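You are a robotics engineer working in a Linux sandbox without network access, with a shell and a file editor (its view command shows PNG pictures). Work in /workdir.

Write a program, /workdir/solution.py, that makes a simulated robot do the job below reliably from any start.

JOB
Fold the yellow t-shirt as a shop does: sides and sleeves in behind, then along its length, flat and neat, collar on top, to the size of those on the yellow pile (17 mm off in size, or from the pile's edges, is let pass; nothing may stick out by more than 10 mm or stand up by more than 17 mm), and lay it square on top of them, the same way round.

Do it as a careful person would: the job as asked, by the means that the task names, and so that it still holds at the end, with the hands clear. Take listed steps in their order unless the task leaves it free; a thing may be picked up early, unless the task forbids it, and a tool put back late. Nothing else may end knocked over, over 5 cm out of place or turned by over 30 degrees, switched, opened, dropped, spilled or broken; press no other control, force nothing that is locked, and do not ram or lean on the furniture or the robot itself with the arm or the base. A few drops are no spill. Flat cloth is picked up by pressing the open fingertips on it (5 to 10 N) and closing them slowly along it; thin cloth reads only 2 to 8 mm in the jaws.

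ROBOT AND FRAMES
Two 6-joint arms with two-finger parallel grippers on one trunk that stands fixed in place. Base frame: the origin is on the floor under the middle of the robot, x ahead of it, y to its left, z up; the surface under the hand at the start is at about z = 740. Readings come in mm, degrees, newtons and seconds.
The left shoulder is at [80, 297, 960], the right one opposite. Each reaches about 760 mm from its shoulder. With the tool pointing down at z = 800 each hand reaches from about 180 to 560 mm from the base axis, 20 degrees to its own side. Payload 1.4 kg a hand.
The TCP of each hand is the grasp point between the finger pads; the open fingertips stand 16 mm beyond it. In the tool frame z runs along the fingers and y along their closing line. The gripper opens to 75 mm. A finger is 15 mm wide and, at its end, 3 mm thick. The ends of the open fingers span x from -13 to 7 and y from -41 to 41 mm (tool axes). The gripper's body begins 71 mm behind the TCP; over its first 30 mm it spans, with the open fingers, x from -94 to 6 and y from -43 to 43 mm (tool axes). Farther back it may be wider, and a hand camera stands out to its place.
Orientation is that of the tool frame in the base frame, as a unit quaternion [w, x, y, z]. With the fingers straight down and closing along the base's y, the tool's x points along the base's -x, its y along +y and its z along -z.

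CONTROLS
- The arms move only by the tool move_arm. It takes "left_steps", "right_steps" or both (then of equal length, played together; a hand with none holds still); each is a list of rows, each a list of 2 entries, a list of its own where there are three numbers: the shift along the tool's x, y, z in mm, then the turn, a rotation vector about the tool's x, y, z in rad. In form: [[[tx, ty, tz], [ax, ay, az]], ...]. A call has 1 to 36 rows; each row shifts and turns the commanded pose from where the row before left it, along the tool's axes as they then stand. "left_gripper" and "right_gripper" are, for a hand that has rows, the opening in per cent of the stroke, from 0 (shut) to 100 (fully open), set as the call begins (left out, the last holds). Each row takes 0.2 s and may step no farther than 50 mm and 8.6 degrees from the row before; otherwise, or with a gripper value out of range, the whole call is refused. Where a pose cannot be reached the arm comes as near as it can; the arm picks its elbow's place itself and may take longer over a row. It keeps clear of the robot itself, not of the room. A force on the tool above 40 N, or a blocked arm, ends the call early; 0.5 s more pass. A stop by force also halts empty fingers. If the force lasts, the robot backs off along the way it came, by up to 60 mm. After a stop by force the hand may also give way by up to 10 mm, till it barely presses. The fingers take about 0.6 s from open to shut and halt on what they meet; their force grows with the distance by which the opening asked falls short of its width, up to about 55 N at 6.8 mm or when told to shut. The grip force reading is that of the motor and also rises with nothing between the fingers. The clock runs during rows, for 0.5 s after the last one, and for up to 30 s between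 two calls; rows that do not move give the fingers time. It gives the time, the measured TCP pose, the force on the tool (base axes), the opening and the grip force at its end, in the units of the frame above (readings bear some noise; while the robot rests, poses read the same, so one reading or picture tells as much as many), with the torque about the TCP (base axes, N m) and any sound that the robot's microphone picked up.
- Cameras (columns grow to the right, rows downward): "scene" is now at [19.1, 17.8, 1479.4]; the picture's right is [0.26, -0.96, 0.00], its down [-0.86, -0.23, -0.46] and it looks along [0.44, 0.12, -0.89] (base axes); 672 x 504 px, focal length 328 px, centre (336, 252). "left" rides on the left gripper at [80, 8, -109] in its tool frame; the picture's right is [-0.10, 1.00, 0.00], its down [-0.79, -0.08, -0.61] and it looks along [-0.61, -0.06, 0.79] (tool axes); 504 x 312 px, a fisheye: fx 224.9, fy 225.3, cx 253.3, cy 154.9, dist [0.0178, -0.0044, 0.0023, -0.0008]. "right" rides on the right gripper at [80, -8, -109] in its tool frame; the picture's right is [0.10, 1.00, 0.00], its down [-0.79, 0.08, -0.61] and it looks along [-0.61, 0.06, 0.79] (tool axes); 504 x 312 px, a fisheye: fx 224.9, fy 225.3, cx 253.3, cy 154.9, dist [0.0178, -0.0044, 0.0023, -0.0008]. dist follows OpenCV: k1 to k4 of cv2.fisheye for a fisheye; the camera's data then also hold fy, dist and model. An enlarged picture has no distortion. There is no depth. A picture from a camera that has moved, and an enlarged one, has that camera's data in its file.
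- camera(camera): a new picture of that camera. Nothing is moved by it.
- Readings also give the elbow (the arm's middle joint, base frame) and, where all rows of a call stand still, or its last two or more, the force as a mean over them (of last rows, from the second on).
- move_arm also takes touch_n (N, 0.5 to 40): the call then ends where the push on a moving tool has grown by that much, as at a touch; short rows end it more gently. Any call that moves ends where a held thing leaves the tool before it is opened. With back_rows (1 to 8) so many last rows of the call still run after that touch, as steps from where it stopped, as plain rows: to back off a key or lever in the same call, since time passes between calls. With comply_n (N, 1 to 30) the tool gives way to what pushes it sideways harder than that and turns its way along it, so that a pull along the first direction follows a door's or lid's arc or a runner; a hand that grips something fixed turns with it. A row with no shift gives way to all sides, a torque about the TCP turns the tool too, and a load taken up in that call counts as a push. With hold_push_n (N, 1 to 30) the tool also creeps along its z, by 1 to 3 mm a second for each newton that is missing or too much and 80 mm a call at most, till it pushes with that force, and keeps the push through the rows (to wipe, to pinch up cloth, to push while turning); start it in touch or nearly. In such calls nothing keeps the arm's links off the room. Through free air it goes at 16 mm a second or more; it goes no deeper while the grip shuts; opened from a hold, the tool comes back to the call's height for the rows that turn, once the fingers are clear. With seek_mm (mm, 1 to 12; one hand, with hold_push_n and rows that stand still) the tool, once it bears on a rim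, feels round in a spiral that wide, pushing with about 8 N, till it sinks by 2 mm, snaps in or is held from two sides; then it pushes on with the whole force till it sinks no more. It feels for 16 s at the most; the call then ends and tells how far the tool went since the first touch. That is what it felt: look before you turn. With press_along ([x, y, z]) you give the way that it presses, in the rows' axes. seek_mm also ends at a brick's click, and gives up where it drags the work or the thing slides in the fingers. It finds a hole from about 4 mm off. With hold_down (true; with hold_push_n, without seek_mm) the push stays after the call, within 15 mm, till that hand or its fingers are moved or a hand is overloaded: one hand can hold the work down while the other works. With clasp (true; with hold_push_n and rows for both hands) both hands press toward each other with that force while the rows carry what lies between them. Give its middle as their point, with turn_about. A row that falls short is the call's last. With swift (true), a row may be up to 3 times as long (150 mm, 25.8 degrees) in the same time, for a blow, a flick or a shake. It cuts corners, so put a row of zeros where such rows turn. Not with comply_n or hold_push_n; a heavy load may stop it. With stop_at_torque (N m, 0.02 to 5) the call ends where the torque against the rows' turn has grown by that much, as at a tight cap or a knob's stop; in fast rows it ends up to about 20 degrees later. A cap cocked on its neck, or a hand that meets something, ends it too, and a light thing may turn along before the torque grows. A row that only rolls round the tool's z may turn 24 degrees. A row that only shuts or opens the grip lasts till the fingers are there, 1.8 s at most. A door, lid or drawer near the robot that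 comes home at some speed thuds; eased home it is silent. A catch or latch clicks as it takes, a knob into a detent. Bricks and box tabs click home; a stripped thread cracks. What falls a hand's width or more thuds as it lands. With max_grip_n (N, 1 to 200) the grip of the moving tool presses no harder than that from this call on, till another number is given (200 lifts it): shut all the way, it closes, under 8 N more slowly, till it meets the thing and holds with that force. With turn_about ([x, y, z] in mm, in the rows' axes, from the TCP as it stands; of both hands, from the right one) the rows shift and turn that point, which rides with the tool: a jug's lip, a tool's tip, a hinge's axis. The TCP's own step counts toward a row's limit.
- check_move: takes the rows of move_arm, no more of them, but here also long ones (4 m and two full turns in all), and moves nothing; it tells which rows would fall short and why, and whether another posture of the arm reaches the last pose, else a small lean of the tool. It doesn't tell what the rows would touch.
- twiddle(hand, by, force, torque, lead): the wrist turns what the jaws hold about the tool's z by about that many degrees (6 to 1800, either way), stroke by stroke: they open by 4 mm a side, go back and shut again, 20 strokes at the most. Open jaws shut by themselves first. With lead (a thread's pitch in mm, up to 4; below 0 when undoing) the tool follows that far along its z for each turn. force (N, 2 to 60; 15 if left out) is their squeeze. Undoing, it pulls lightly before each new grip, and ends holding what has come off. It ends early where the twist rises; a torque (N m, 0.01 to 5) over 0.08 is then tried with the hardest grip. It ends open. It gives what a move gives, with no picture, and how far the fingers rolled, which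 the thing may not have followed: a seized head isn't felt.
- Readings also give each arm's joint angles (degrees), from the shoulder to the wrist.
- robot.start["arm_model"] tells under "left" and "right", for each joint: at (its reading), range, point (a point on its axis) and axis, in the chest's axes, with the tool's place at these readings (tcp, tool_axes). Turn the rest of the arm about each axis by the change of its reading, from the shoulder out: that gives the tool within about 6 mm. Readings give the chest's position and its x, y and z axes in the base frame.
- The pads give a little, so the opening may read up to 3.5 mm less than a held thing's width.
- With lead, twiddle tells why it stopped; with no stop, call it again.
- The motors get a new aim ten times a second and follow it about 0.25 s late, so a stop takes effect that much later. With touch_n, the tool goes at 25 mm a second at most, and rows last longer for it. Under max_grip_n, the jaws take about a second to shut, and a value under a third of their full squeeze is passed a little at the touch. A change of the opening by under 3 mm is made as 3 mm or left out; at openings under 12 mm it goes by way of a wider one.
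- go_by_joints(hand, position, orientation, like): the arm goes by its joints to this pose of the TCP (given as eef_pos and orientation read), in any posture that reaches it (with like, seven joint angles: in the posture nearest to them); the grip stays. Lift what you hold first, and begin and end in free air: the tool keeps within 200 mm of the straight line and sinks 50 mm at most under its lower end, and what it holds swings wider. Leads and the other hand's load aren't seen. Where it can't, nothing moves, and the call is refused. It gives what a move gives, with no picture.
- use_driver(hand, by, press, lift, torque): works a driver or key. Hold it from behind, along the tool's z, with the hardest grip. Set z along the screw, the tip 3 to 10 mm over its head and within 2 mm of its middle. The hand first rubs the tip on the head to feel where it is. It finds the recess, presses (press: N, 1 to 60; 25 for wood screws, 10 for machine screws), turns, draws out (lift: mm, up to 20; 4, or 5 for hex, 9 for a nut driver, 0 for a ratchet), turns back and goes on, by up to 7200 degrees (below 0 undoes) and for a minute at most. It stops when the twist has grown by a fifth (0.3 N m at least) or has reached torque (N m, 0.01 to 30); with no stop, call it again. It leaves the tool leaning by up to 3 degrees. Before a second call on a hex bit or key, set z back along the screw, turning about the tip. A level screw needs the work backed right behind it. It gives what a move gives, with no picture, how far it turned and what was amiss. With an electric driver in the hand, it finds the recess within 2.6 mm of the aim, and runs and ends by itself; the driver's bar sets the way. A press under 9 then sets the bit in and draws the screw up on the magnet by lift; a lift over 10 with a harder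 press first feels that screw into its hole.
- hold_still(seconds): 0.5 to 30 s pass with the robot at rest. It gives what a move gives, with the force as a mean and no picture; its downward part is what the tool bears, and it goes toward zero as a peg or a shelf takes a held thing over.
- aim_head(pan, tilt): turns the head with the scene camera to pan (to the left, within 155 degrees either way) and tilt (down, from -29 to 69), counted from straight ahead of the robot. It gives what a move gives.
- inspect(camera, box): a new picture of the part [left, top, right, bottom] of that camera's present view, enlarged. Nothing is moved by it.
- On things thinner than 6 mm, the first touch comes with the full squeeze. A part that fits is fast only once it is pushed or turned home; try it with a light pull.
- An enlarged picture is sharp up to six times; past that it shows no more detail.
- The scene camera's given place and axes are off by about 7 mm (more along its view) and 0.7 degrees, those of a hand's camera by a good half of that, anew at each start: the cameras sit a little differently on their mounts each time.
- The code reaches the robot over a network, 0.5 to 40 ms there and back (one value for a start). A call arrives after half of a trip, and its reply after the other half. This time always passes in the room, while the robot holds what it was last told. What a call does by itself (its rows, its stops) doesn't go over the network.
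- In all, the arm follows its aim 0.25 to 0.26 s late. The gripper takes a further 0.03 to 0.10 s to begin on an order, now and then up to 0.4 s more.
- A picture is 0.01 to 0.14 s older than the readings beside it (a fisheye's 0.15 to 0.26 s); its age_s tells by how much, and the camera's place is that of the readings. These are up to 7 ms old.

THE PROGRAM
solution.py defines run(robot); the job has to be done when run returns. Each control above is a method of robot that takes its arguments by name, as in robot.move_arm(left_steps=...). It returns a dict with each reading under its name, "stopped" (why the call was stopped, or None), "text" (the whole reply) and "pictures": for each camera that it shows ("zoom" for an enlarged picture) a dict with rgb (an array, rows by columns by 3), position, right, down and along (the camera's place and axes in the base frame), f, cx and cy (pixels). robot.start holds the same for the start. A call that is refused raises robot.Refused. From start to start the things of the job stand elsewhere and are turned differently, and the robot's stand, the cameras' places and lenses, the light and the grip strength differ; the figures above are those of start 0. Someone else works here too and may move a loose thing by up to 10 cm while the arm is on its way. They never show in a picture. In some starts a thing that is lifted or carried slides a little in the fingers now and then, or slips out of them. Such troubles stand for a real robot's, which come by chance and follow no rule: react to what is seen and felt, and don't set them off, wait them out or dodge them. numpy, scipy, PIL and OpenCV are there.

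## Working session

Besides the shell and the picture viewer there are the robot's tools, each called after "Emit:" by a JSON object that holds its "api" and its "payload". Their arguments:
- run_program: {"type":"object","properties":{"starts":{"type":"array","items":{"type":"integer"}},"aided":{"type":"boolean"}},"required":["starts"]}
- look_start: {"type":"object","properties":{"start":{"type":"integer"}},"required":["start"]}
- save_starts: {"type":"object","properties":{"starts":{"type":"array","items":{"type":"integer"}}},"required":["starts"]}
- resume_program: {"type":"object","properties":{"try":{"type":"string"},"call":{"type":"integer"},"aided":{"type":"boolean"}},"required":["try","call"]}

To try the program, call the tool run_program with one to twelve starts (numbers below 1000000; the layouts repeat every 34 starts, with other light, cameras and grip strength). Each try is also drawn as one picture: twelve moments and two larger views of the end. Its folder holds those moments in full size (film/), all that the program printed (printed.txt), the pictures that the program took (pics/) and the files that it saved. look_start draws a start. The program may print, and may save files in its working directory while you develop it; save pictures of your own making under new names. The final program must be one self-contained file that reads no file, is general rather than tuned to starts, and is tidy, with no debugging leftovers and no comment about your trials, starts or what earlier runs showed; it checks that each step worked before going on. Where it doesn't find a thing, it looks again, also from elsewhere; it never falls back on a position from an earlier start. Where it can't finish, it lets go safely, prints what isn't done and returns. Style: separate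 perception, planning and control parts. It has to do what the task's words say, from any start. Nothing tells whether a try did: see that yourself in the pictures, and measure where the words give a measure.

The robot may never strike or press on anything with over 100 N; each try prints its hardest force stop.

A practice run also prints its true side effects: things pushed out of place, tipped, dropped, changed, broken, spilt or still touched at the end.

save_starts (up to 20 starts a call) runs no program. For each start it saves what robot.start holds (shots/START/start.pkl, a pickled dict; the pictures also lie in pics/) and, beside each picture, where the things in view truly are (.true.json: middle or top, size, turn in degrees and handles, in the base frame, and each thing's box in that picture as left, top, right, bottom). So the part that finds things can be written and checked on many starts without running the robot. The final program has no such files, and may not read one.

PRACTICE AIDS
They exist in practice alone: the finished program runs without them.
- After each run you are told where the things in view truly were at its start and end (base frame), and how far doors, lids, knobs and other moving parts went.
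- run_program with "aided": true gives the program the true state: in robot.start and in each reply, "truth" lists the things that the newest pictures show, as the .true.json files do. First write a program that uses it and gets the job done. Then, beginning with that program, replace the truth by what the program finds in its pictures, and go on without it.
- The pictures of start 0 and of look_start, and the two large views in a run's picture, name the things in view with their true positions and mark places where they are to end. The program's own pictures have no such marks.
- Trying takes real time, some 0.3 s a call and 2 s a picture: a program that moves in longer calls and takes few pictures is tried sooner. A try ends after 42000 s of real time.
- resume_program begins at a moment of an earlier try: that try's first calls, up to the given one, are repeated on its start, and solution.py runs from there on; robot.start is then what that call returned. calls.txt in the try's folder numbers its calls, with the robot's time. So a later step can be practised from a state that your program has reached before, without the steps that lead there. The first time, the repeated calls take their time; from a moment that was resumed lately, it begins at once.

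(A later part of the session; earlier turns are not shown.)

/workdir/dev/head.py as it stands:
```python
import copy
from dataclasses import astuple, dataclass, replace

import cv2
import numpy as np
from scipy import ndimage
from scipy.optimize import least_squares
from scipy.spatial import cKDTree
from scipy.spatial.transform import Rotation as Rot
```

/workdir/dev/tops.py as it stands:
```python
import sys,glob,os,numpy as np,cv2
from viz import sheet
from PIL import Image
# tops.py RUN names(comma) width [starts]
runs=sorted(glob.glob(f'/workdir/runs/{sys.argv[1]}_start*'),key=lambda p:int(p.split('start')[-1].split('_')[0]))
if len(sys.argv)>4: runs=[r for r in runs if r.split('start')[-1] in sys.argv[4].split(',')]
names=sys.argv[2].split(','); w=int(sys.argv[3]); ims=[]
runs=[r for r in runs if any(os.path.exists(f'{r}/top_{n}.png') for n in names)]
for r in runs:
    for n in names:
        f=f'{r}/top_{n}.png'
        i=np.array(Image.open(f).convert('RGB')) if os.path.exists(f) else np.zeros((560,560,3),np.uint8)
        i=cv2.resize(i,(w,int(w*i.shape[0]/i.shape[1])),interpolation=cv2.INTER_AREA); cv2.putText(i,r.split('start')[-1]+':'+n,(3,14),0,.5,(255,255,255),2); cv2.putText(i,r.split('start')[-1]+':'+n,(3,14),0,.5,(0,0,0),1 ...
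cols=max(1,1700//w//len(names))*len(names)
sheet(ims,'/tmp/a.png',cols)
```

```bash
cd /workdir/runs; for d in 026_start*; do echo "== $d $(grep -oE 'top [0-9]+' $d/log.txt | tr '\n' ' ' | sed 's/top //g')"; done
```

```text
== 026_start462 748 766 767 763 774 956 829 784 784 783 878 837 837 839 830 
== 026_start508 748 756 762 763 786 956 833 779 779 783 877 834 832 834 829 
== 026_start534 749 767 766 765 769 961 831 779 779 782 867 827 822 828 822 
== 026_start551 748 756 765 764 777 956 859 783 783 785 873 831 831 829 824 
== 026_start590 748 766 769 768 768 955 828 785 785 786 873 835 831 833 818 
== 026_start637 749 760 767 763 778 957 824 777 777 777 865 826 823 824 819 
== 026_start651 750 762 766 766 771 942 822 782 782 781 818 826 832 834 835 
== 026_start696 748 760 767 765 786 956 822 786 786 786 867 829 826 830 823 
== 026_start731 748 764 766 765 777 952 826 786 786 783 871 826 824 829 821 
== 026_start751 749 765 770 769 771 948 810 777 777 779 871 825 829 827 830 
== 026_start804 748 769 769 769 779 942 819 790 790 784 867 826 826 828 825 
== 026_start844 748 757 778 776 776 957 825 777 777 783 873 829 832 831 818 
```

```bash
cd /workdir/dev; python3 - <<'EOF'
import cv2,numpy as np
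from PIL import Image
im=Image.open('/workdir/runs/026_start590/film.png'); print(im.size)
EOF
python3 tops.py 026 5 300; ls ../runs/026_start590; sed -n 1,80p stereo.py
```

```text
(1280, 1000)
calls.txt
film.png
log.txt
printed.txt
shots.pkl
solution.py
survey_6.pkl
survey_6.pkl.h
top_0.png
top_1.png
top_2.png
top_3.png
top_5.png
top_6.png
top_7.png
top_b.png
top_d.png
top_e.png
top_f.png
top_l.png
top_p.png
top_t.png
"""stereo.py RUN name [starts]: true top view and height map from the survey pair"""
import sys,glob,pickle,re,os,numpy as np,cv2
exec(open('/workdir/dev/head.py').read()); exec(open('/workdir/dev/per.py').read())
from viz import sheet
def cam(d):
    c=Camera.__new__(Camera); c.__dict__.update(d); return c
from viz import load
def heights(path):
    o,a,z0,shots=pickle.load(open(path,'rb')); P=Frame(o,a); hands=list(map(cam,shots)); d=os.path.dirname(path); z0+=745
    zooms=[load(f) for f in sorted(glob.glob(d+'/pics/*zoom.png'))]
    k=[i for i,z in enumerate(zooms) if z['rgb'].shape==hands[0].rgb.shape and (z['rgb']==hands[0].rgb).all()][0]
    cands=[Camera(z) for z in zooms[:k] if z['position'][2]>1400][-2:]
    S=min(cands[::-1],key=lambda c:round(np.linalg.norm(c.project(np.r_[P.at(112,0),z0])-(336,252))/60))
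    scene,S,hands=S,hands[0],hands[1:]
    u,v=np.arange(270,-40,-1.0),np.arange(140,-140,-1.0); xy=P.at(*np.meshgrid(u,v,indexing='ij'))
    def top(c,im,z):
        px=c.project(np.dstack([xy,np.broadcast_to(z,xy.shape[:2])])).astype(np.float32); return cv2.remap(im,px[...,0],px[...,1],cv2.INTER_LINEAR)
    def tex(c):
        g=np.log(c.rgb[...,:2].astype(np.float32).sum(2)+20); g=cv2.GaussianBlur(g,(0,0),1.0)-cv2.GaussianBlur(g,(0,0),5)
        return g/np.sqrt(cv2.GaussianBlur(g*g,(0,0),6)+2e-5)*cv2.erode((c.rgb.max(2)>62).astype(np.uint8),np.ones((9,9),np.uint8))
    ts=tex(S); base=top(S,ts,z0); out=[]
    for B in hands:
        tb=tex(B); im=top(B,tb,z0); M=[]
        for r in range(50,265,12):
            for c in range(50,232,12):
                sc=cv2.matchTemplate(im[r-46:r+46,c-46:c+46],base[r-12:r+12,c-12:c+12],cv2.TM_CCOEFF_NORMED); _,m,_,(x,y)=cv2.minMaxLoc(sc)
                if m>0.5: M.append((*P.at(u[r],v[c]),*P.at(u[r]-(y-34),v[c]-(x-34))))
        M=np.array(M).reshape(-1,4); piv=np.r_[P.at(112,0),z0]
        rs=np.c_[M[:,:2],np.full(len(M),z0)]-S.position; rb=np.c_[M[:,2:],np.full(len(M),z0)]-B.position; rb=rb@B.axes
        def res(x):
            C=B.moved(x*[1,1,1,.01,.01,.01],piv); w=rb@C.axes.T; n=np.cross(rs,w); n/=np.linalg.norm(n,axis=1,keepdims=True)
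            d=C.position-S.position; t=(np.cross(d,w)*n).sum(1)/(np.cross(rs,w)*n).sum(1); z=S.position[2]+t*rs[:,2]
            rob=lambda e:np.sign(e)*fs*np.sqrt(np.log1p((e/fs)**2))
            return np.r_[rob(n@d/0.5*90/np.linalg.norm(d)),rob((z-z0)/60),x/[4,4,4,.6,.6,.6]]
        x=np.zeros(6)
        for fs in (3,1.5,0.7): x=least_squares(res,x).x
        out.append((B.moved(x*[1,1,1,.01,.01,.01],piv),tb,(np.abs(res(x)[:len(M)])<2).sum()))
    zs=z0+np.arange(-45,50,1.25)
    def ncc(x,y,s=3.5):
        f=lambda t:cv2.GaussianBlur(t,(0,0),s); return f(x*y)/np.sqrt(f(x*x)*f(y*y)+1e-2)
    Vs=[np.array([ncc(top(S,ts,z),top(B,tb,z)) for z in zs]) for B,tb,_ in out]
    sh=0; V=Vs[0]; cost=(1-V).astype(np.float32); tot=np.zeros_like(cost)
    for ax in (1,2):
        for fl in (1,-1):
            c=np.moveaxis(cost,ax,0)[::fl]; L=c.copy()
                p=L[i-1]; m=p.min(0); q=np.minimum(p,m+3.0); q[1:]=np.minimum(q[1:],p[:-1]+.15); q[:-1]=np.minimum(q[:-1],p[1:]+.15); L[i]+=q-m
            tot+=np.moveaxis(L[::fl],0,ax)
    k=tot.argmin(0); Z=cv2.medianBlur(zs[k].astype(np.float32),5); conf=np.take_along_axis(V,k[None],0)[0]
    return P,Z,conf,top(scene,scene.rgb,z0),u,v
if __name__=='__main__':
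    runs=sorted(glob.glob(f'/workdir/runs/{sys.argv[1]}_start*'),key=lambda p:int(p.split('start')[-1]))
    if len(sys.argv)>3: runs=[r for r in runs if r.split('start')[-1] in sys.argv[3].split(',')]
    ims=[]
    for r in runs:
        for name in sys.argv[2].split(','):
            f=f'{r}/survey_{name}.pkl'
            if not os.path.exists(f): continue
            if not os.path.exists(f+'.h'): P,Z,conf,rgb,u,v=heights(f); pickle.dump((Z,conf,rgb),open(f+'.h','wb'))
            Z,conf,rgb=pickle.load(open(f+'.h','rb')); rgb=rgb.copy()
            ok=(cv2.GaussianBlur(conf,(0,0),3)>0.25); med=np.median(Z[90:230,80:200])
            hm=cv2.applyColorMap(np.clip((Z-med+25)*255/50,0,255).astype(np.uint8),cv2.COLORMAP_JET)[...,::-1].copy(); hm[~ok]=60
            for t in (rgb,hm): cv2.putText(t,f"{r.split('start')[-1]}:{name} med {med:.0f}",(3,14),0,.5,(255,255,255),1)
            ims+=[rgb,hm]
    sheet(ims,'/tmp/a.png',6 if len(sys.argv[2])==1 else 4)
```

View /workdir/runs/026_start590/film.png

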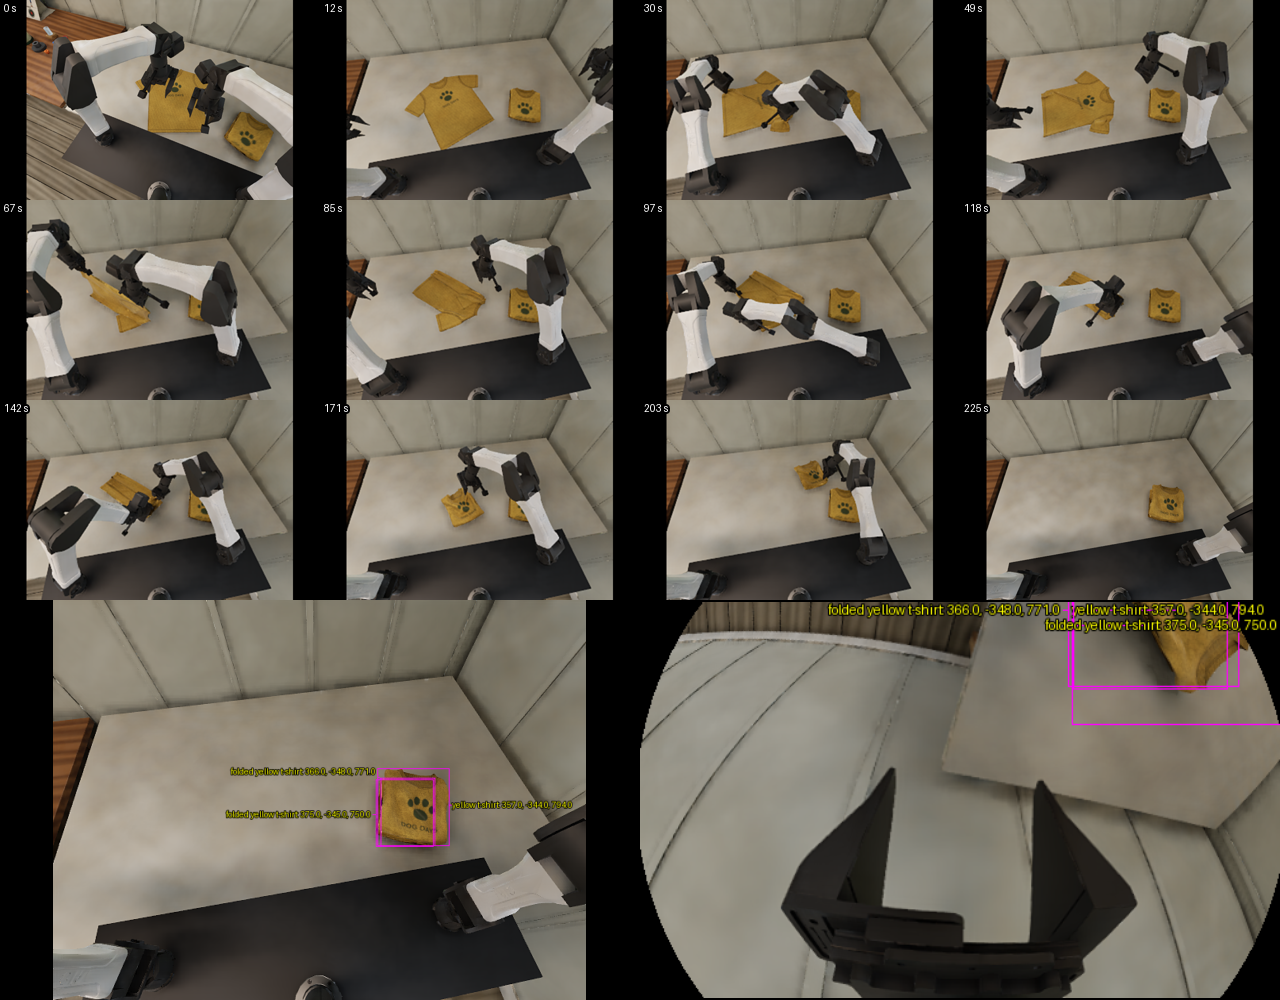

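```bash
cd /workdir/dev; python3 stereo.py 026 6; ls ../runs/02[345]_start*/survey*.h | head -50
```

```text
../runs/024_start10/survey_6.pkl.h
../runs/024_start109/survey_6.pkl.h
../runs/024_start136/survey_6.pkl.h
../runs/024_start220/survey_6.pkl.h
../runs/024_start264/survey_6.pkl.h
../runs/024_start302/survey_6.pkl.h
../runs/024_start364/survey_6.pkl.h
../runs/024_start54/survey_6.pkl.h
../runs/024_start73/survey_6.pkl.h
../runs/025_start166/survey_6.pkl.h
../runs/025_start272/survey_6.pkl.h
../runs/025_start311/survey_6.pkl.h
../runs/025_start390/survey_6.pkl.h
../runs/025_start44/survey_6.pkl.h
../runs/025_start88/survey_6.pkl.h
```

View /tmp/a.png

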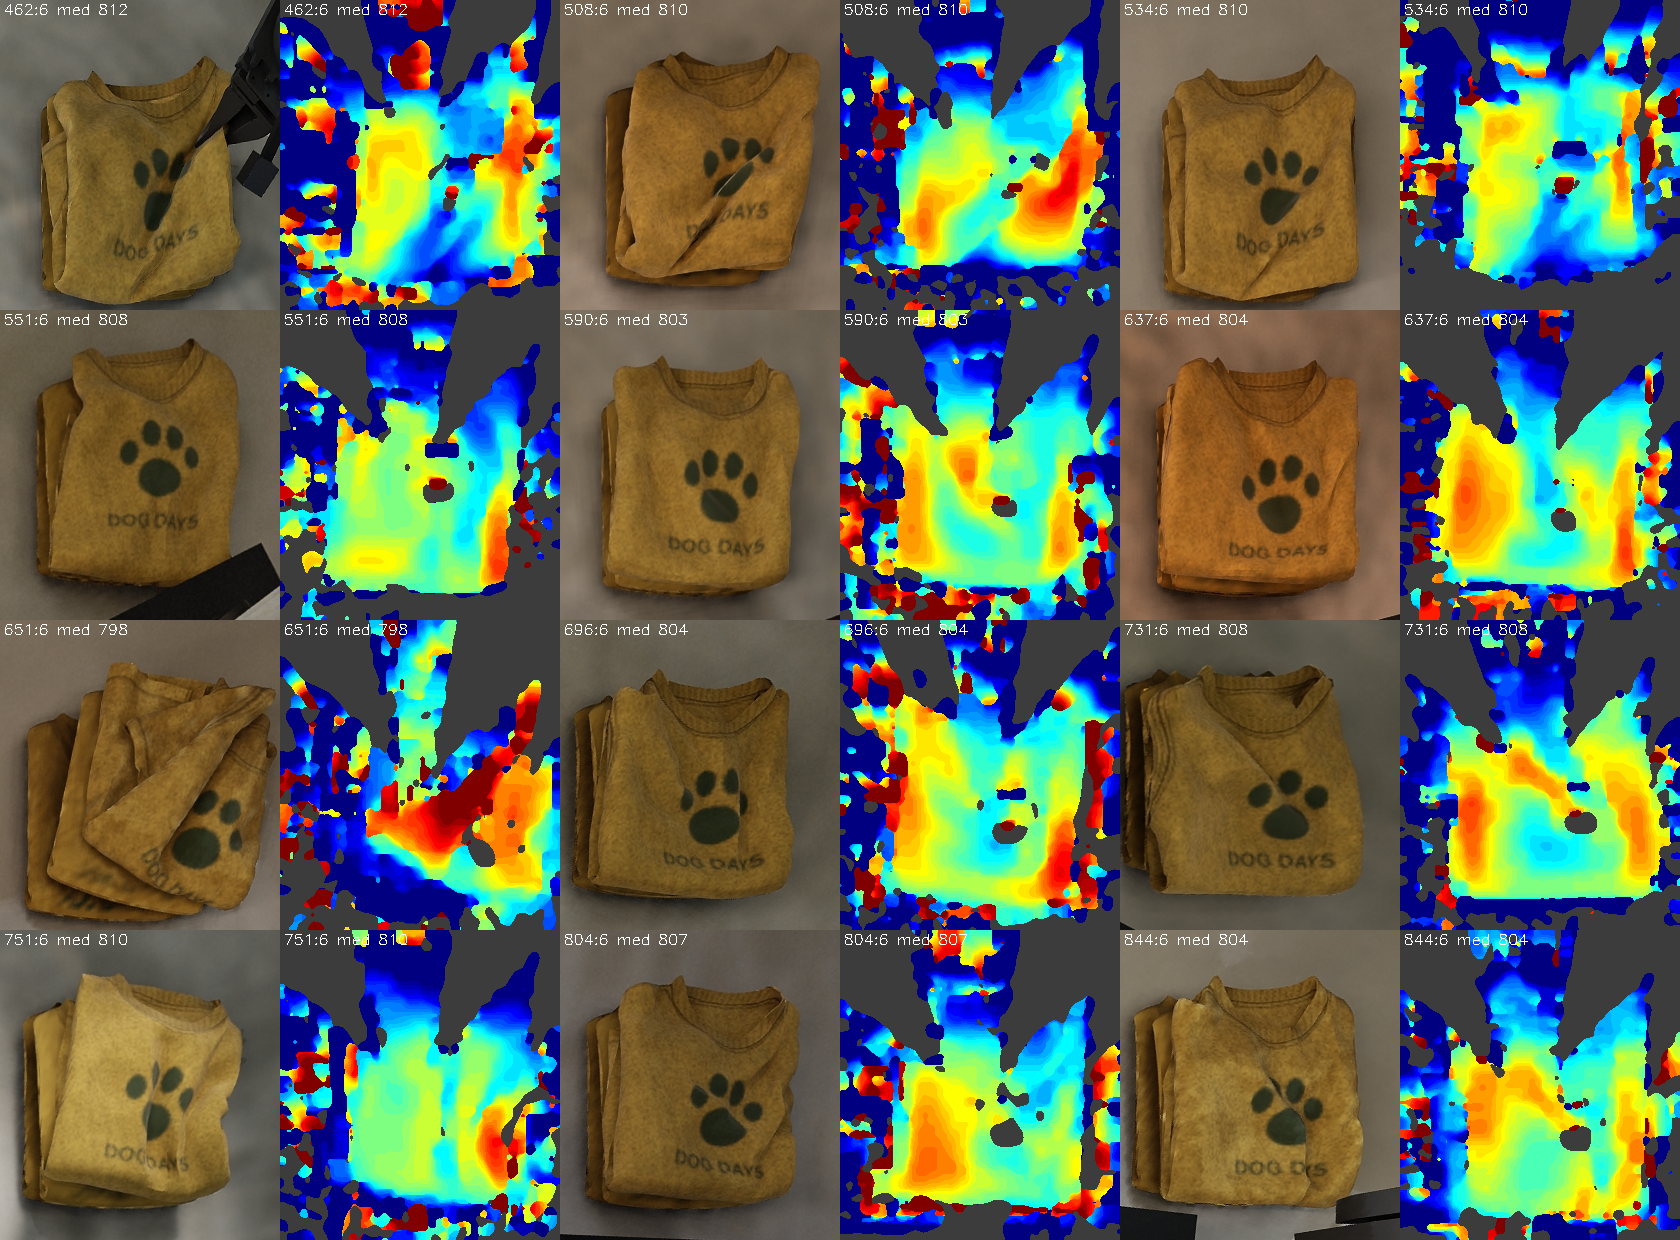

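```bash
cd /workdir/runs; grep -E 'TRUTH|top [0-9]' 026_start590/log.txt | cut -c1-330; cat ../dev/t39.py
```

```text
  TRUTH top 748 own [[180, 159, 742], [306, -150, 742], [659, -99, 743], [469, 368, 743]] neck [646, 168, 742] corners [[180, 159, 742], [306, -150, 742], [659, -99, 743], [469, 368, 743]]
  TRUTH top 766 own [[583, 405, 744], [289, 357, 753], [258, 6, 743], [731, 105, 742]] neck [501, -31, 742] corners [[289, 357, 753], [258, 6, 743], [731, 105, 742], [583, 405, 744]]
  TRUTH top 769 own [[580, 333, 742], [699, 216, 759], [397, 18, 749], [287, 153, 742]] neck [401, -78, 742] corners [[287, 153, 742], [446, -124, 756], [747, 173, 747], [573, 337, 751]]
  TRUTH top 768 own [[587, 328, 744], [687, 225, 758], [391, 25, 749], [282, 150, 747]] neck [397, -70, 742] corners [[282, 150, 747], [445, -117, 755], [739, 180, 744], [590, 329, 754]]
  TRUTH top 768 own [[648, 266, 752], [681, 232, 758], [390, 30, 746], [476, -29, 761]] neck [394, -65, 742] corners [[332, 11, 743], [443, -113, 755], [734, 189, 744], [607, 303, 752]]
  TRUTH top 955 own [[467, 76, 752], [484, 31, 759], [191, -3, 889], [260, -66, 891]] neck [205, -58, 943] corners [[176, 33, 924], [216, -112, 933], [510, -30, 745], [452, 127, 753]]
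  TRUTH top 828 own [[468, 76, 750], [482, 32, 758], [440, 96, 783], [454, 57, 750]] neck [462, 48, 816] corners [[296, 81, 756], [355, -98, 756], [510, -32, 756], [457, 140, 794]]
  TRUTH top 785 own [[469, 76, 749], [482, 33, 755], [446, 101, 762], [454, 58, 749]] neck [525, 70, 742] corners [[295, 81, 755], [356, -97, 756], [559, -6, 754], [482, 149, 761]]
  TRUTH top 785 own [[469, 76, 749], [482, 33, 755], [446, 101, 762], [454, 58, 749]] neck [525, 70, 742] corners [[295, 81, 755], [356, -97, 756], [559, -6, 754], [482, 149, 761]]
  TRUTH top 786 own [[693, -147, 749], [706, -195, 755], [676, -123, 757], [678, -165, 748]] neck [753, -163, 742] corners [[521, -134, 755], [575, -314, 751], [775, -252, 745], [713, -76, 756]]
  TRUTH top 873 own [[505, -320, 771], [489, -373, 788], [505, -292, 785], [487, -327, 787]] neck [516, -365, 742] corners [[334, -381, 858], [498, -439, 759], [556, -274, 762], [363, -229, 792]]
  TRUTH top 835 own [[442, -341, 790], [419, -392, 793], [440, -315, 797], [417, -347, 789]] neck [477, -395, 775] corners [[253, -385, 811], [432, -476, 773], [500, -301, 802], [310, -229, 794]]
  TRUTH top 831 own [[430, -344, 790], [406, -394, 793], [430, -318, 797], [406, -349, 789]] neck [467, -400, 783] corners [[239, -382, 808], [419, -480, 779], [489, -305, 804], [302, -228, 793]]
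  TRUTH top 833 own [[430, -343, 790], [406, -394, 793], [429, -317, 797], [405, -349, 789]] neck [466, -400, 783] corners [[240, -372, 809], [419, -480, 779], [489, -304, 802], [302, -228, 793]]
  TRUTH top 818 own [[430, -344, 790], [406, -394, 793], [429, -317, 797], [405, -349, 789]] neck [466, -400, 783] corners [[233, -393, 790], [419, -480, 776], [489, -304, 802], [302, -228, 792]]
import sys,re,glob,numpy as np
np.set_printoptions(precision=0,suppress=True,linewidth=200)
run=sys.argv[1]
def R(a): a=np.radians(a); return np.array([[np.cos(a),-np.sin(a)],[np.sin(a),np.cos(a)]])
for d in sorted(glob.glob(f'/workdir/runs/{run}_start*'),key=lambda p:int(p.split('start')[-1].split('_')[0])):
    L=open(d+'/log.txt').read(); print('==',d[-8:])
    slabs=re.findall(r'SLAB \[(-?\d+), (-?\d+), 77\d\] (-?[\d.]+)',L)
    q=re.search(r'PILE \[ *(\S+) +(\S+) *\] (\S+)',L); qs=np.array(q.groups(),float)
    p0=np.array(slabs[0],float) if slabs else np.array([532,-420,-20.]); pe=np.array(slabs[-1],float) if slabs else p0
    print('  pile',p0,'seen',(qs[:2]-p0[:2])@R(p0[2]),round(qs[2]-p0[2],1),'moved',pe-p0)
    tail=L[L.index('\n5:')-400:]; tag=None;last=None
    for line in tail.split('\n'):
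        m=re.match(r'\[(\w+)\]',line)
        if m: tag=m.group(1)
        m=re.match(r' +r tip=\[([^]]*)\]',line)
        if m: tip=np.array(m.group(1).split(),float)
        m=re.search(r'TRUTH top (\d+) .* corners (\[\[.*\]\])',line)
        if m:
            c=np.array(eval(m.group(2)),float); last=(m.group(1),c)
            if tag in('a','b','c','d','e','f'):
                l=(c[:,:2]-p0[:2])@R(p0[2]); o=np.argsort(np.arctan2(*(l-l.mean(0)).T[::-1])); l=l[o]
                print(f'  {tag} top {m.group(1)} tip {(tip[:2]-p0[:2])@R(p0[2])} {tip[2]:.0f}',' '.join(str(x) for x in l),c[o,2])
        m=re.match(r'([57]): at \[([^]]*)\] (\S+) shift (.*?\] \S+) .* end (\d+)',line)
        if m:
            c=last[1]; l=(c[:,:2]-np.array(m.group(2).split(),float))@R(float(m.group(3))); o=np.argsort(np.arctan2(*(l-l.mean(0)).T[::-1]))
            print(f'  {m.group(1)} top {last[0]} shift {m.group(4)} end {m.group(5)}',' '.join(str(x) for x in l[o]))
        if re.search('drag at|stage at|STOP|SHORT|TRAIL|hard',line): print('   ',line.strip()[:130])
```

```bash
cd /workdir/dev; python3 t39.py 026 | grep -E '^==|^  5|^  f'; grep -h -E '^(3|5): ' ../runs/026_start*/log.txt | cut -c1-260
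```

```text
== start462
  5 top 784 shift [11.5  5.3] -0.8 end 234 [ 20. -99.] [233. -82.] [215.  78.] [13. 89.]
  f top 839 tip [ 15. -81.] 795 [-99. -99.] [  77. -107.] [78. 79.] [-124.   84.] [785. 786. 793. 802.]
  f top 830 tip [ 15. -81.] 795 [-99. -99.] [  80. -104.] [78. 82.] [-124.   84.] [784. 785. 792. 802.]
== start508
  5 top 779 shift [24.  12.1] -1.6 end 229 [ 26. -92.] [249. -82.] [224.  86.] [18. 86.]
  f top 834 tip [ 12. -90.] 795 [-92. -96.] [  99. -128.] [95. 60.] [-97.  78.] [793. 795. 788. 799.]
  f top 829 tip [ 12. -90.] 795 [-92. -95.] [ 103. -126.] [99. 57.] [-99.  80.] [792. 789. 792. 797.]
== start534
  5 top 779 shift [15.  -6.2] 4.2 end 238 [ 20. -89.] [248. -73.] [230.  82.] [21. 93.]
  f top 828 tip [ 16. -89.] 798 [-108.  -99.] [ 94. -94.] [83. 81.] [-118.   86.] [795. 784. 793. 798.]
  f top 822 tip [ 16. -89.] 798 [-110. -100.] [ 93. -95.] [84. 81.] [-119.   87.] [793. 783. 793. 797.]
== start551
  5 top 783 shift [44.   0.1] 1.3 end 252 [ 26. -87.] [272. -69.] [229.  80.] [21. 93.]
  f top 829 tip [-114.  -69.] 796 [-122.  -68.] [ 109. -104.] [128.  43.] [-113.   88.] [812. 768. 775. 803.]
  f top 824 tip [-114.  -69.] 796 [-124.  -83.] [ 110. -103.] [128.  43.] [-113.   88.] [810. 768. 776. 803.]
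== start590
  5 top 785 shift [14.   3.8] 0.7 end 229 [ 12. -99.] [233. -79.] [211.  92.] [12. 89.]
  f top 833 tip [-88. -57.] 797 [-110.  -66.] [  95. -106.] [101.  83.] [-101.   91.] [809. 779. 802. 793.]
  f top 818 tip [-88. -57.] 797 [-110.  -88.] [  95. -106.] [101.  83.] [-101.   91.] [790. 776. 802. 792.]
== start637
  5 top 777 shift [12.  12.4] -1.2 end 230 [ -7. -93.] [208. -90.] [198.  89.] [ -1. 102.]
  f top 824 tip [-63. -65.] 798 [-103.  -96.] [  95. -106.] [100.  79.] [-99.  95.] [807. 787. 807. 799.]
  f top 819 tip [-63. -65.] 798 [-108.  -94.] [  95. -106.] [101.  80.] [-98.  95.] [799. 787. 806. 798.]
== start651
  5 top 782 shift [1.  7.8] -3.4 end 222 [  5. -96.] [206. -84.] [199.  85.] [ 6. 87.]
  f top 834 tip [-82. -83.] 785 [-92. -91.] [  81. -114.] [105. 106.] [-82.  81.] [791. 767. 782. 791.]
  f top 835 tip [-82. -83.] 785 [-114. -111.] [  99. -140.] [129.  21.] [-47.  50.] [780. 789. 792. 796.]
== start696
  5 top 786 shift [18.   3.7] -0.5 end 231 [  19. -110.] [247. -83.] [206.  70.] [17. 82.]
  f top 830 tip [-96. -46.] 798 [-108.  -74.] [ 98. -99.] [93. 76.] [-102.   99.] [816. 787. 803. 793.]
  f top 823 tip [-96. -46.] 798 [-111.  -88.] [  95. -101.] [93. 76.] [-103.  100.] [798. 785. 802. 793.]
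== start731
  5 top 786 shift [13.   7.2] -0.9 end 235 [ 15. -92.] [237. -67.] [212. 100.] [ 19. 106.]
  f top 829 tip [-100.  -91.] 799 [-116.  -84.] [ 94. -85.] [83. 87.] [-120.   90.] [813. 784. 815. 794.]
  f top 821 tip [-100.  -91.] 799 [-116. -104.] [ 92. -86.] [82. 87.] [-121.   89.] [795. 784. 815. 792.]
== start751
  5 top 777 shift [20.   9.4] -0.1 end 230 [ 19. -94.] [228. -79.] [214.  82.] [ 7. 89.]
  f top 827 tip [-88. -50.] 797 [-103.  -74.] [  73. -127.] [121.  50.] [-77.  89.] [799. 777. 794. 795.]
  f top 830 tip [-88. -50.] 797 [-103.  -84.] [  72. -124.] [121.  50.] [-80.  88.] [795. 767. 792. 788.]
== start804
  5 top 790 shift [22.  -3.6] 2.0 end 216 [  4. -93.] [208. -74.] [210.  89.] [ 2. 99.]
  f top 828 tip [-88. -66.] 798 [-99. -88.] [  85. -110.] [108.  66.] [-95.  93.] [808. 785. 795. 801.]
  f top 825 tip [-88. -66.] 798 [-99. -98.] [  85. -110.] [108.  67.] [-95.  93.] [797. 782. 794. 801.]
== start844
  5 top 777 shift [20.   8.3] -0.2 end 235 [ 11. -85.] [234. -89.] [212.  88.] [10. 94.]
  f top 831 tip [-94. -67.] 795 [-114.  -91.] [  95. -110.] [88. 74.] [-115.   83.] [802. 784. 804. 792.]
  f top 818 tip [-94. -67.] 795 [-120.  -91.] [  95. -110.] [89. 75.] [-115.   84.] [790. 781. 803. 792.]
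3: at [673.4 244.2] -134.5 shift [ -5.  -14.3] 0.2 left [81. 83. 85. 87. 89. 91. 91. 90. 87. 86.] right [-86. -84. -83. -88. -90. -88. -87. -89. -91. -94.] end 433 [409. 421. 425. 422. 421. 421. 424. 431. 428. 420.]
5: at [312.5 -10.1] 21.6 shift [11.5  5.3] -0.8 left [93. 92. 89. 88. 86. 85. 85. 84. 85.] right [-77. -90. -89. -88. -87. -86. -85. -83. -83.] end 234 [134. 225. 231. 236. 225. 217. 216. 212. 224. 219.]
3: at [665.7 258.7] -131.1 shift [ -4.  -30.1] 3.0 left [67. 73. 79. 82. 86. 86. 86. 87. 88. 85.] right [-75. -76. -80. -83. -83. -85. -86. -88. -87. -88.] end 427 [400. 410. 417. 412. 410. 411. 414. 420. 427. 418.]
5: at [323.7   7.3] 24.3 shift [24.  12.1] -1.6 left [86. 85. 90. 90. 89. 88. 86. 82. 83.] right [-92. -91. -89. -88. -88. -88. -87. -85. -79.] end 229 [161. 228. 226. 230. 216. 210. 206. 210. 215. 203.]
3: at [673.  240.7] -133.6 shift [ -6. -15.] 0.3 left [87. 91. 90. 90. 90. 90. 90. 89. 89. 89.] right [-94. -93. -89. -90. -90. -91. -90. -89. -90. -89.] end 441 [417. 429. 440. 432. 429. 428. 431. 434. 442. 431.]
5: at [310.4 -42.9] 25.7 shift [15.  -6.2] 4.2 left [95. 94. 92. 91. 89. 87. 91. 93. 95.] right [-91. -93. -91. -92. -91. -92. -92. -90. -91.] end 238 [180. 236. 231. 240. 230. 224. 218. 220. 230. 223.]
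3: at [666.3 247. ] -132.8 shift [ -2.  -18.9] 1.6 left [89. 91. 92. 91. 92. 90. 88. 86. 84. 86.] right [-88. -92. -92. -92. -90. -88. -88. -87. -85. -84.] end 432 [384. 422. 422. 417. 416. 416. 421. 428. 428. 422.]
5: at [343.8   1.8] 27.5 shift [44.   0.1] 1.3 left [91. 92. 92. 91. 90. 89. 87. 85. 63.] right [-86. -93. -89. -90. -92. -91. -93. -81. -81.] end 252 [140. 245. 252. 249. 249. 226. 211. 212. 218. 215.]
3: at [669.3 241.1] -133.4 shift [  1.  -14.6] -0.1 left [79. 84. 87. 88. 89. 90. 90. 88. 88. 86.] right [-88. -86. -88. -88. -89. -88. -87. -88. -89. -93.] end 426 [407. 414. 427. 421. 417. 414. 415. 419. 424. 417.]
5: at [312.7  -7.3] 19.1 shift [14.   3.8] 0.7 left [90. 94. 92. 90. 89. 87. 86. 86. 90.] right [-97. -93. -90. -90. -89. -89. -88. -86. -80.] end 229 [168. 227. 228. 230. 217. 210. 210. 210. 222. 217.]
3: at [681.4 243.8] -134.3 shift [  1.  -19.1] 1.1 left [94. 92. 95. 95. 94. 93. 91. 90. 91. 88.] right [-91. -94. -93. -94. -96. -95. -92. -91. -91. -84.] end 438 [384. 423. 432. 426. 424. 424. 427. 432. 437. 426.]
5: at [288.2  14.1] 27.4 shift [12.  12.4] -1.2 left [95. 97. 99. 99. 99. 99. 97. 95. 92.] right [-100.  -97.  -98.  -99.  -99.  -99. -100.  -90.  -92.] end 230 [223. 223. 231. 223. 218. 215. 213. 214. 223. 221.]
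3: at [654.3 264.7] -130.1 shift [ -4.  -38.9] 4.0 left [85. 88. 89. 89. 89. 88. 87. 86. 85. 85.] right [-91. -91. -89. -88. -86. -84. -84. -87. -90. -96.] end 429 [404. 414. 422. 417. 416. 416. 419. 425. 428. 420.]
5: at [301.4  11.9] 21.0 shift [1.  7.8] -3.4 left [92. 90. 88. 88. 89. 89. 89. 88. 90.] right [-92. -89. -89. -88. -89. -90. -89. -91. -87.] end 222 [194. 208. 211. 222. 204. 201. 197. 194. 202. 205.]
3: at [652.9 254.4] -130.4 shift [  2.  -26.6] 2.2 left [87. 90. 91. 92. 92. 91. 89. 89. 88. 89.] right [-89. -91. -93. -93. -91. -88. -87. -90. -90. -84.] end 425 [387. 401. 416. 413. 411. 410. 412. 418. 427. 417.]
5: at [315.5  -0.8] 25.4 shift [18.   3.7] -0.5 left [94. 94. 93. 93. 92. 91. 88. 85. 85.] right [-94. -96. -92. -92. -91. -92. -92. -85. -76.] end 231 [166. 226. 226. 227. 216. 212. 208. 207. 208. 205.]
3: at [672.1 246.8] -134.4 shift [-1.  -8.6] -0.6 left [84. 88. 91. 94. 97. 97. 96. 93. 91. 89.] right [-89. -88. -93. -95. -95. -94. -91. -93. -93. -98.] end 430 [403. 412. 426. 420. 418. 417. 419. 424. 431. 419.]
5: at [309.5  -7.1] 19.8 shift [13.   7.2] -0.9 left [93. 95. 98. 97. 96. 95. 94. 92. 90.] right [-101.  -98.  -96.  -97.  -96.  -95.  -93.  -92.  -91.] end 235 [212. 221. 236. 225. 216. 212. 213. 216. 215. 214.]
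3: at [672.8 265.1] -131.8 shift [ -8.  -35.5] 1.7 left [78. 80. 81. 83. 84. 84. 85. 84. 86. 86.] right [-81. -82. -81. -79. -85. -84. -81. -84. -88. -89.] end 438 [411. 421. 433. 427. 425. 425. 426. 431. 439. 425.]
5: at [312.3  23.1] 25.0 shift [20.   9.4] -0.1 left [90. 89. 90. 91. 90. 89. 89. 87. 87.] right [-81. -93. -89. -89. -89. -89. -88. -88. -88.] end 230 [172. 229. 228. 225. 219. 216. 214. 215. 228. 215.]
3: at [664.8 248.9] -132.6 shift [-1.  -5.8] -0.9 left [91. 91. 90. 92. 91. 88. 90. 90. 90. 87.] right [-88. -90. -91. -90. -91. -90. -87. -90. -90. -91.] end 426 [403. 410. 418. 424. 416. 411. 410. 410. 412. 410.]
5: at [336.8 -26.4] 26.5 shift [22.  -3.6] 2.0 left [94. 93. 91. 92. 90. 92. 89. 89. 89.] right [-93. -91. -92. -92. -92. -92. -90. -90. -86.] end 216 [175. 212. 214. 216. 211. 211. 211. 212. 211. 215.]
3: at [662.  253.1] -132.4 shift [ -4.  -22.9] 1.2 left [81. 80. 84. 86. 88. 89. 89. 89. 90. 91.] right [-84. -82. -81. -85. -87. -89. -89. -89. -90. -84.] end 429 [387. 410. 426. 418. 416. 417. 418. 422. 430. 420.]
5: at [311.3   5.5] 27.2 shift [20.   8.3] -0.2 left [92. 91. 91. 89. 90. 89. 90. 90. 90.] right [-88. -91. -90. -90. -91. -91. -91. -91. -86.] end 235 [219. 224. 233. 229. 222. 218. 217. 216. 214. 204.]
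```

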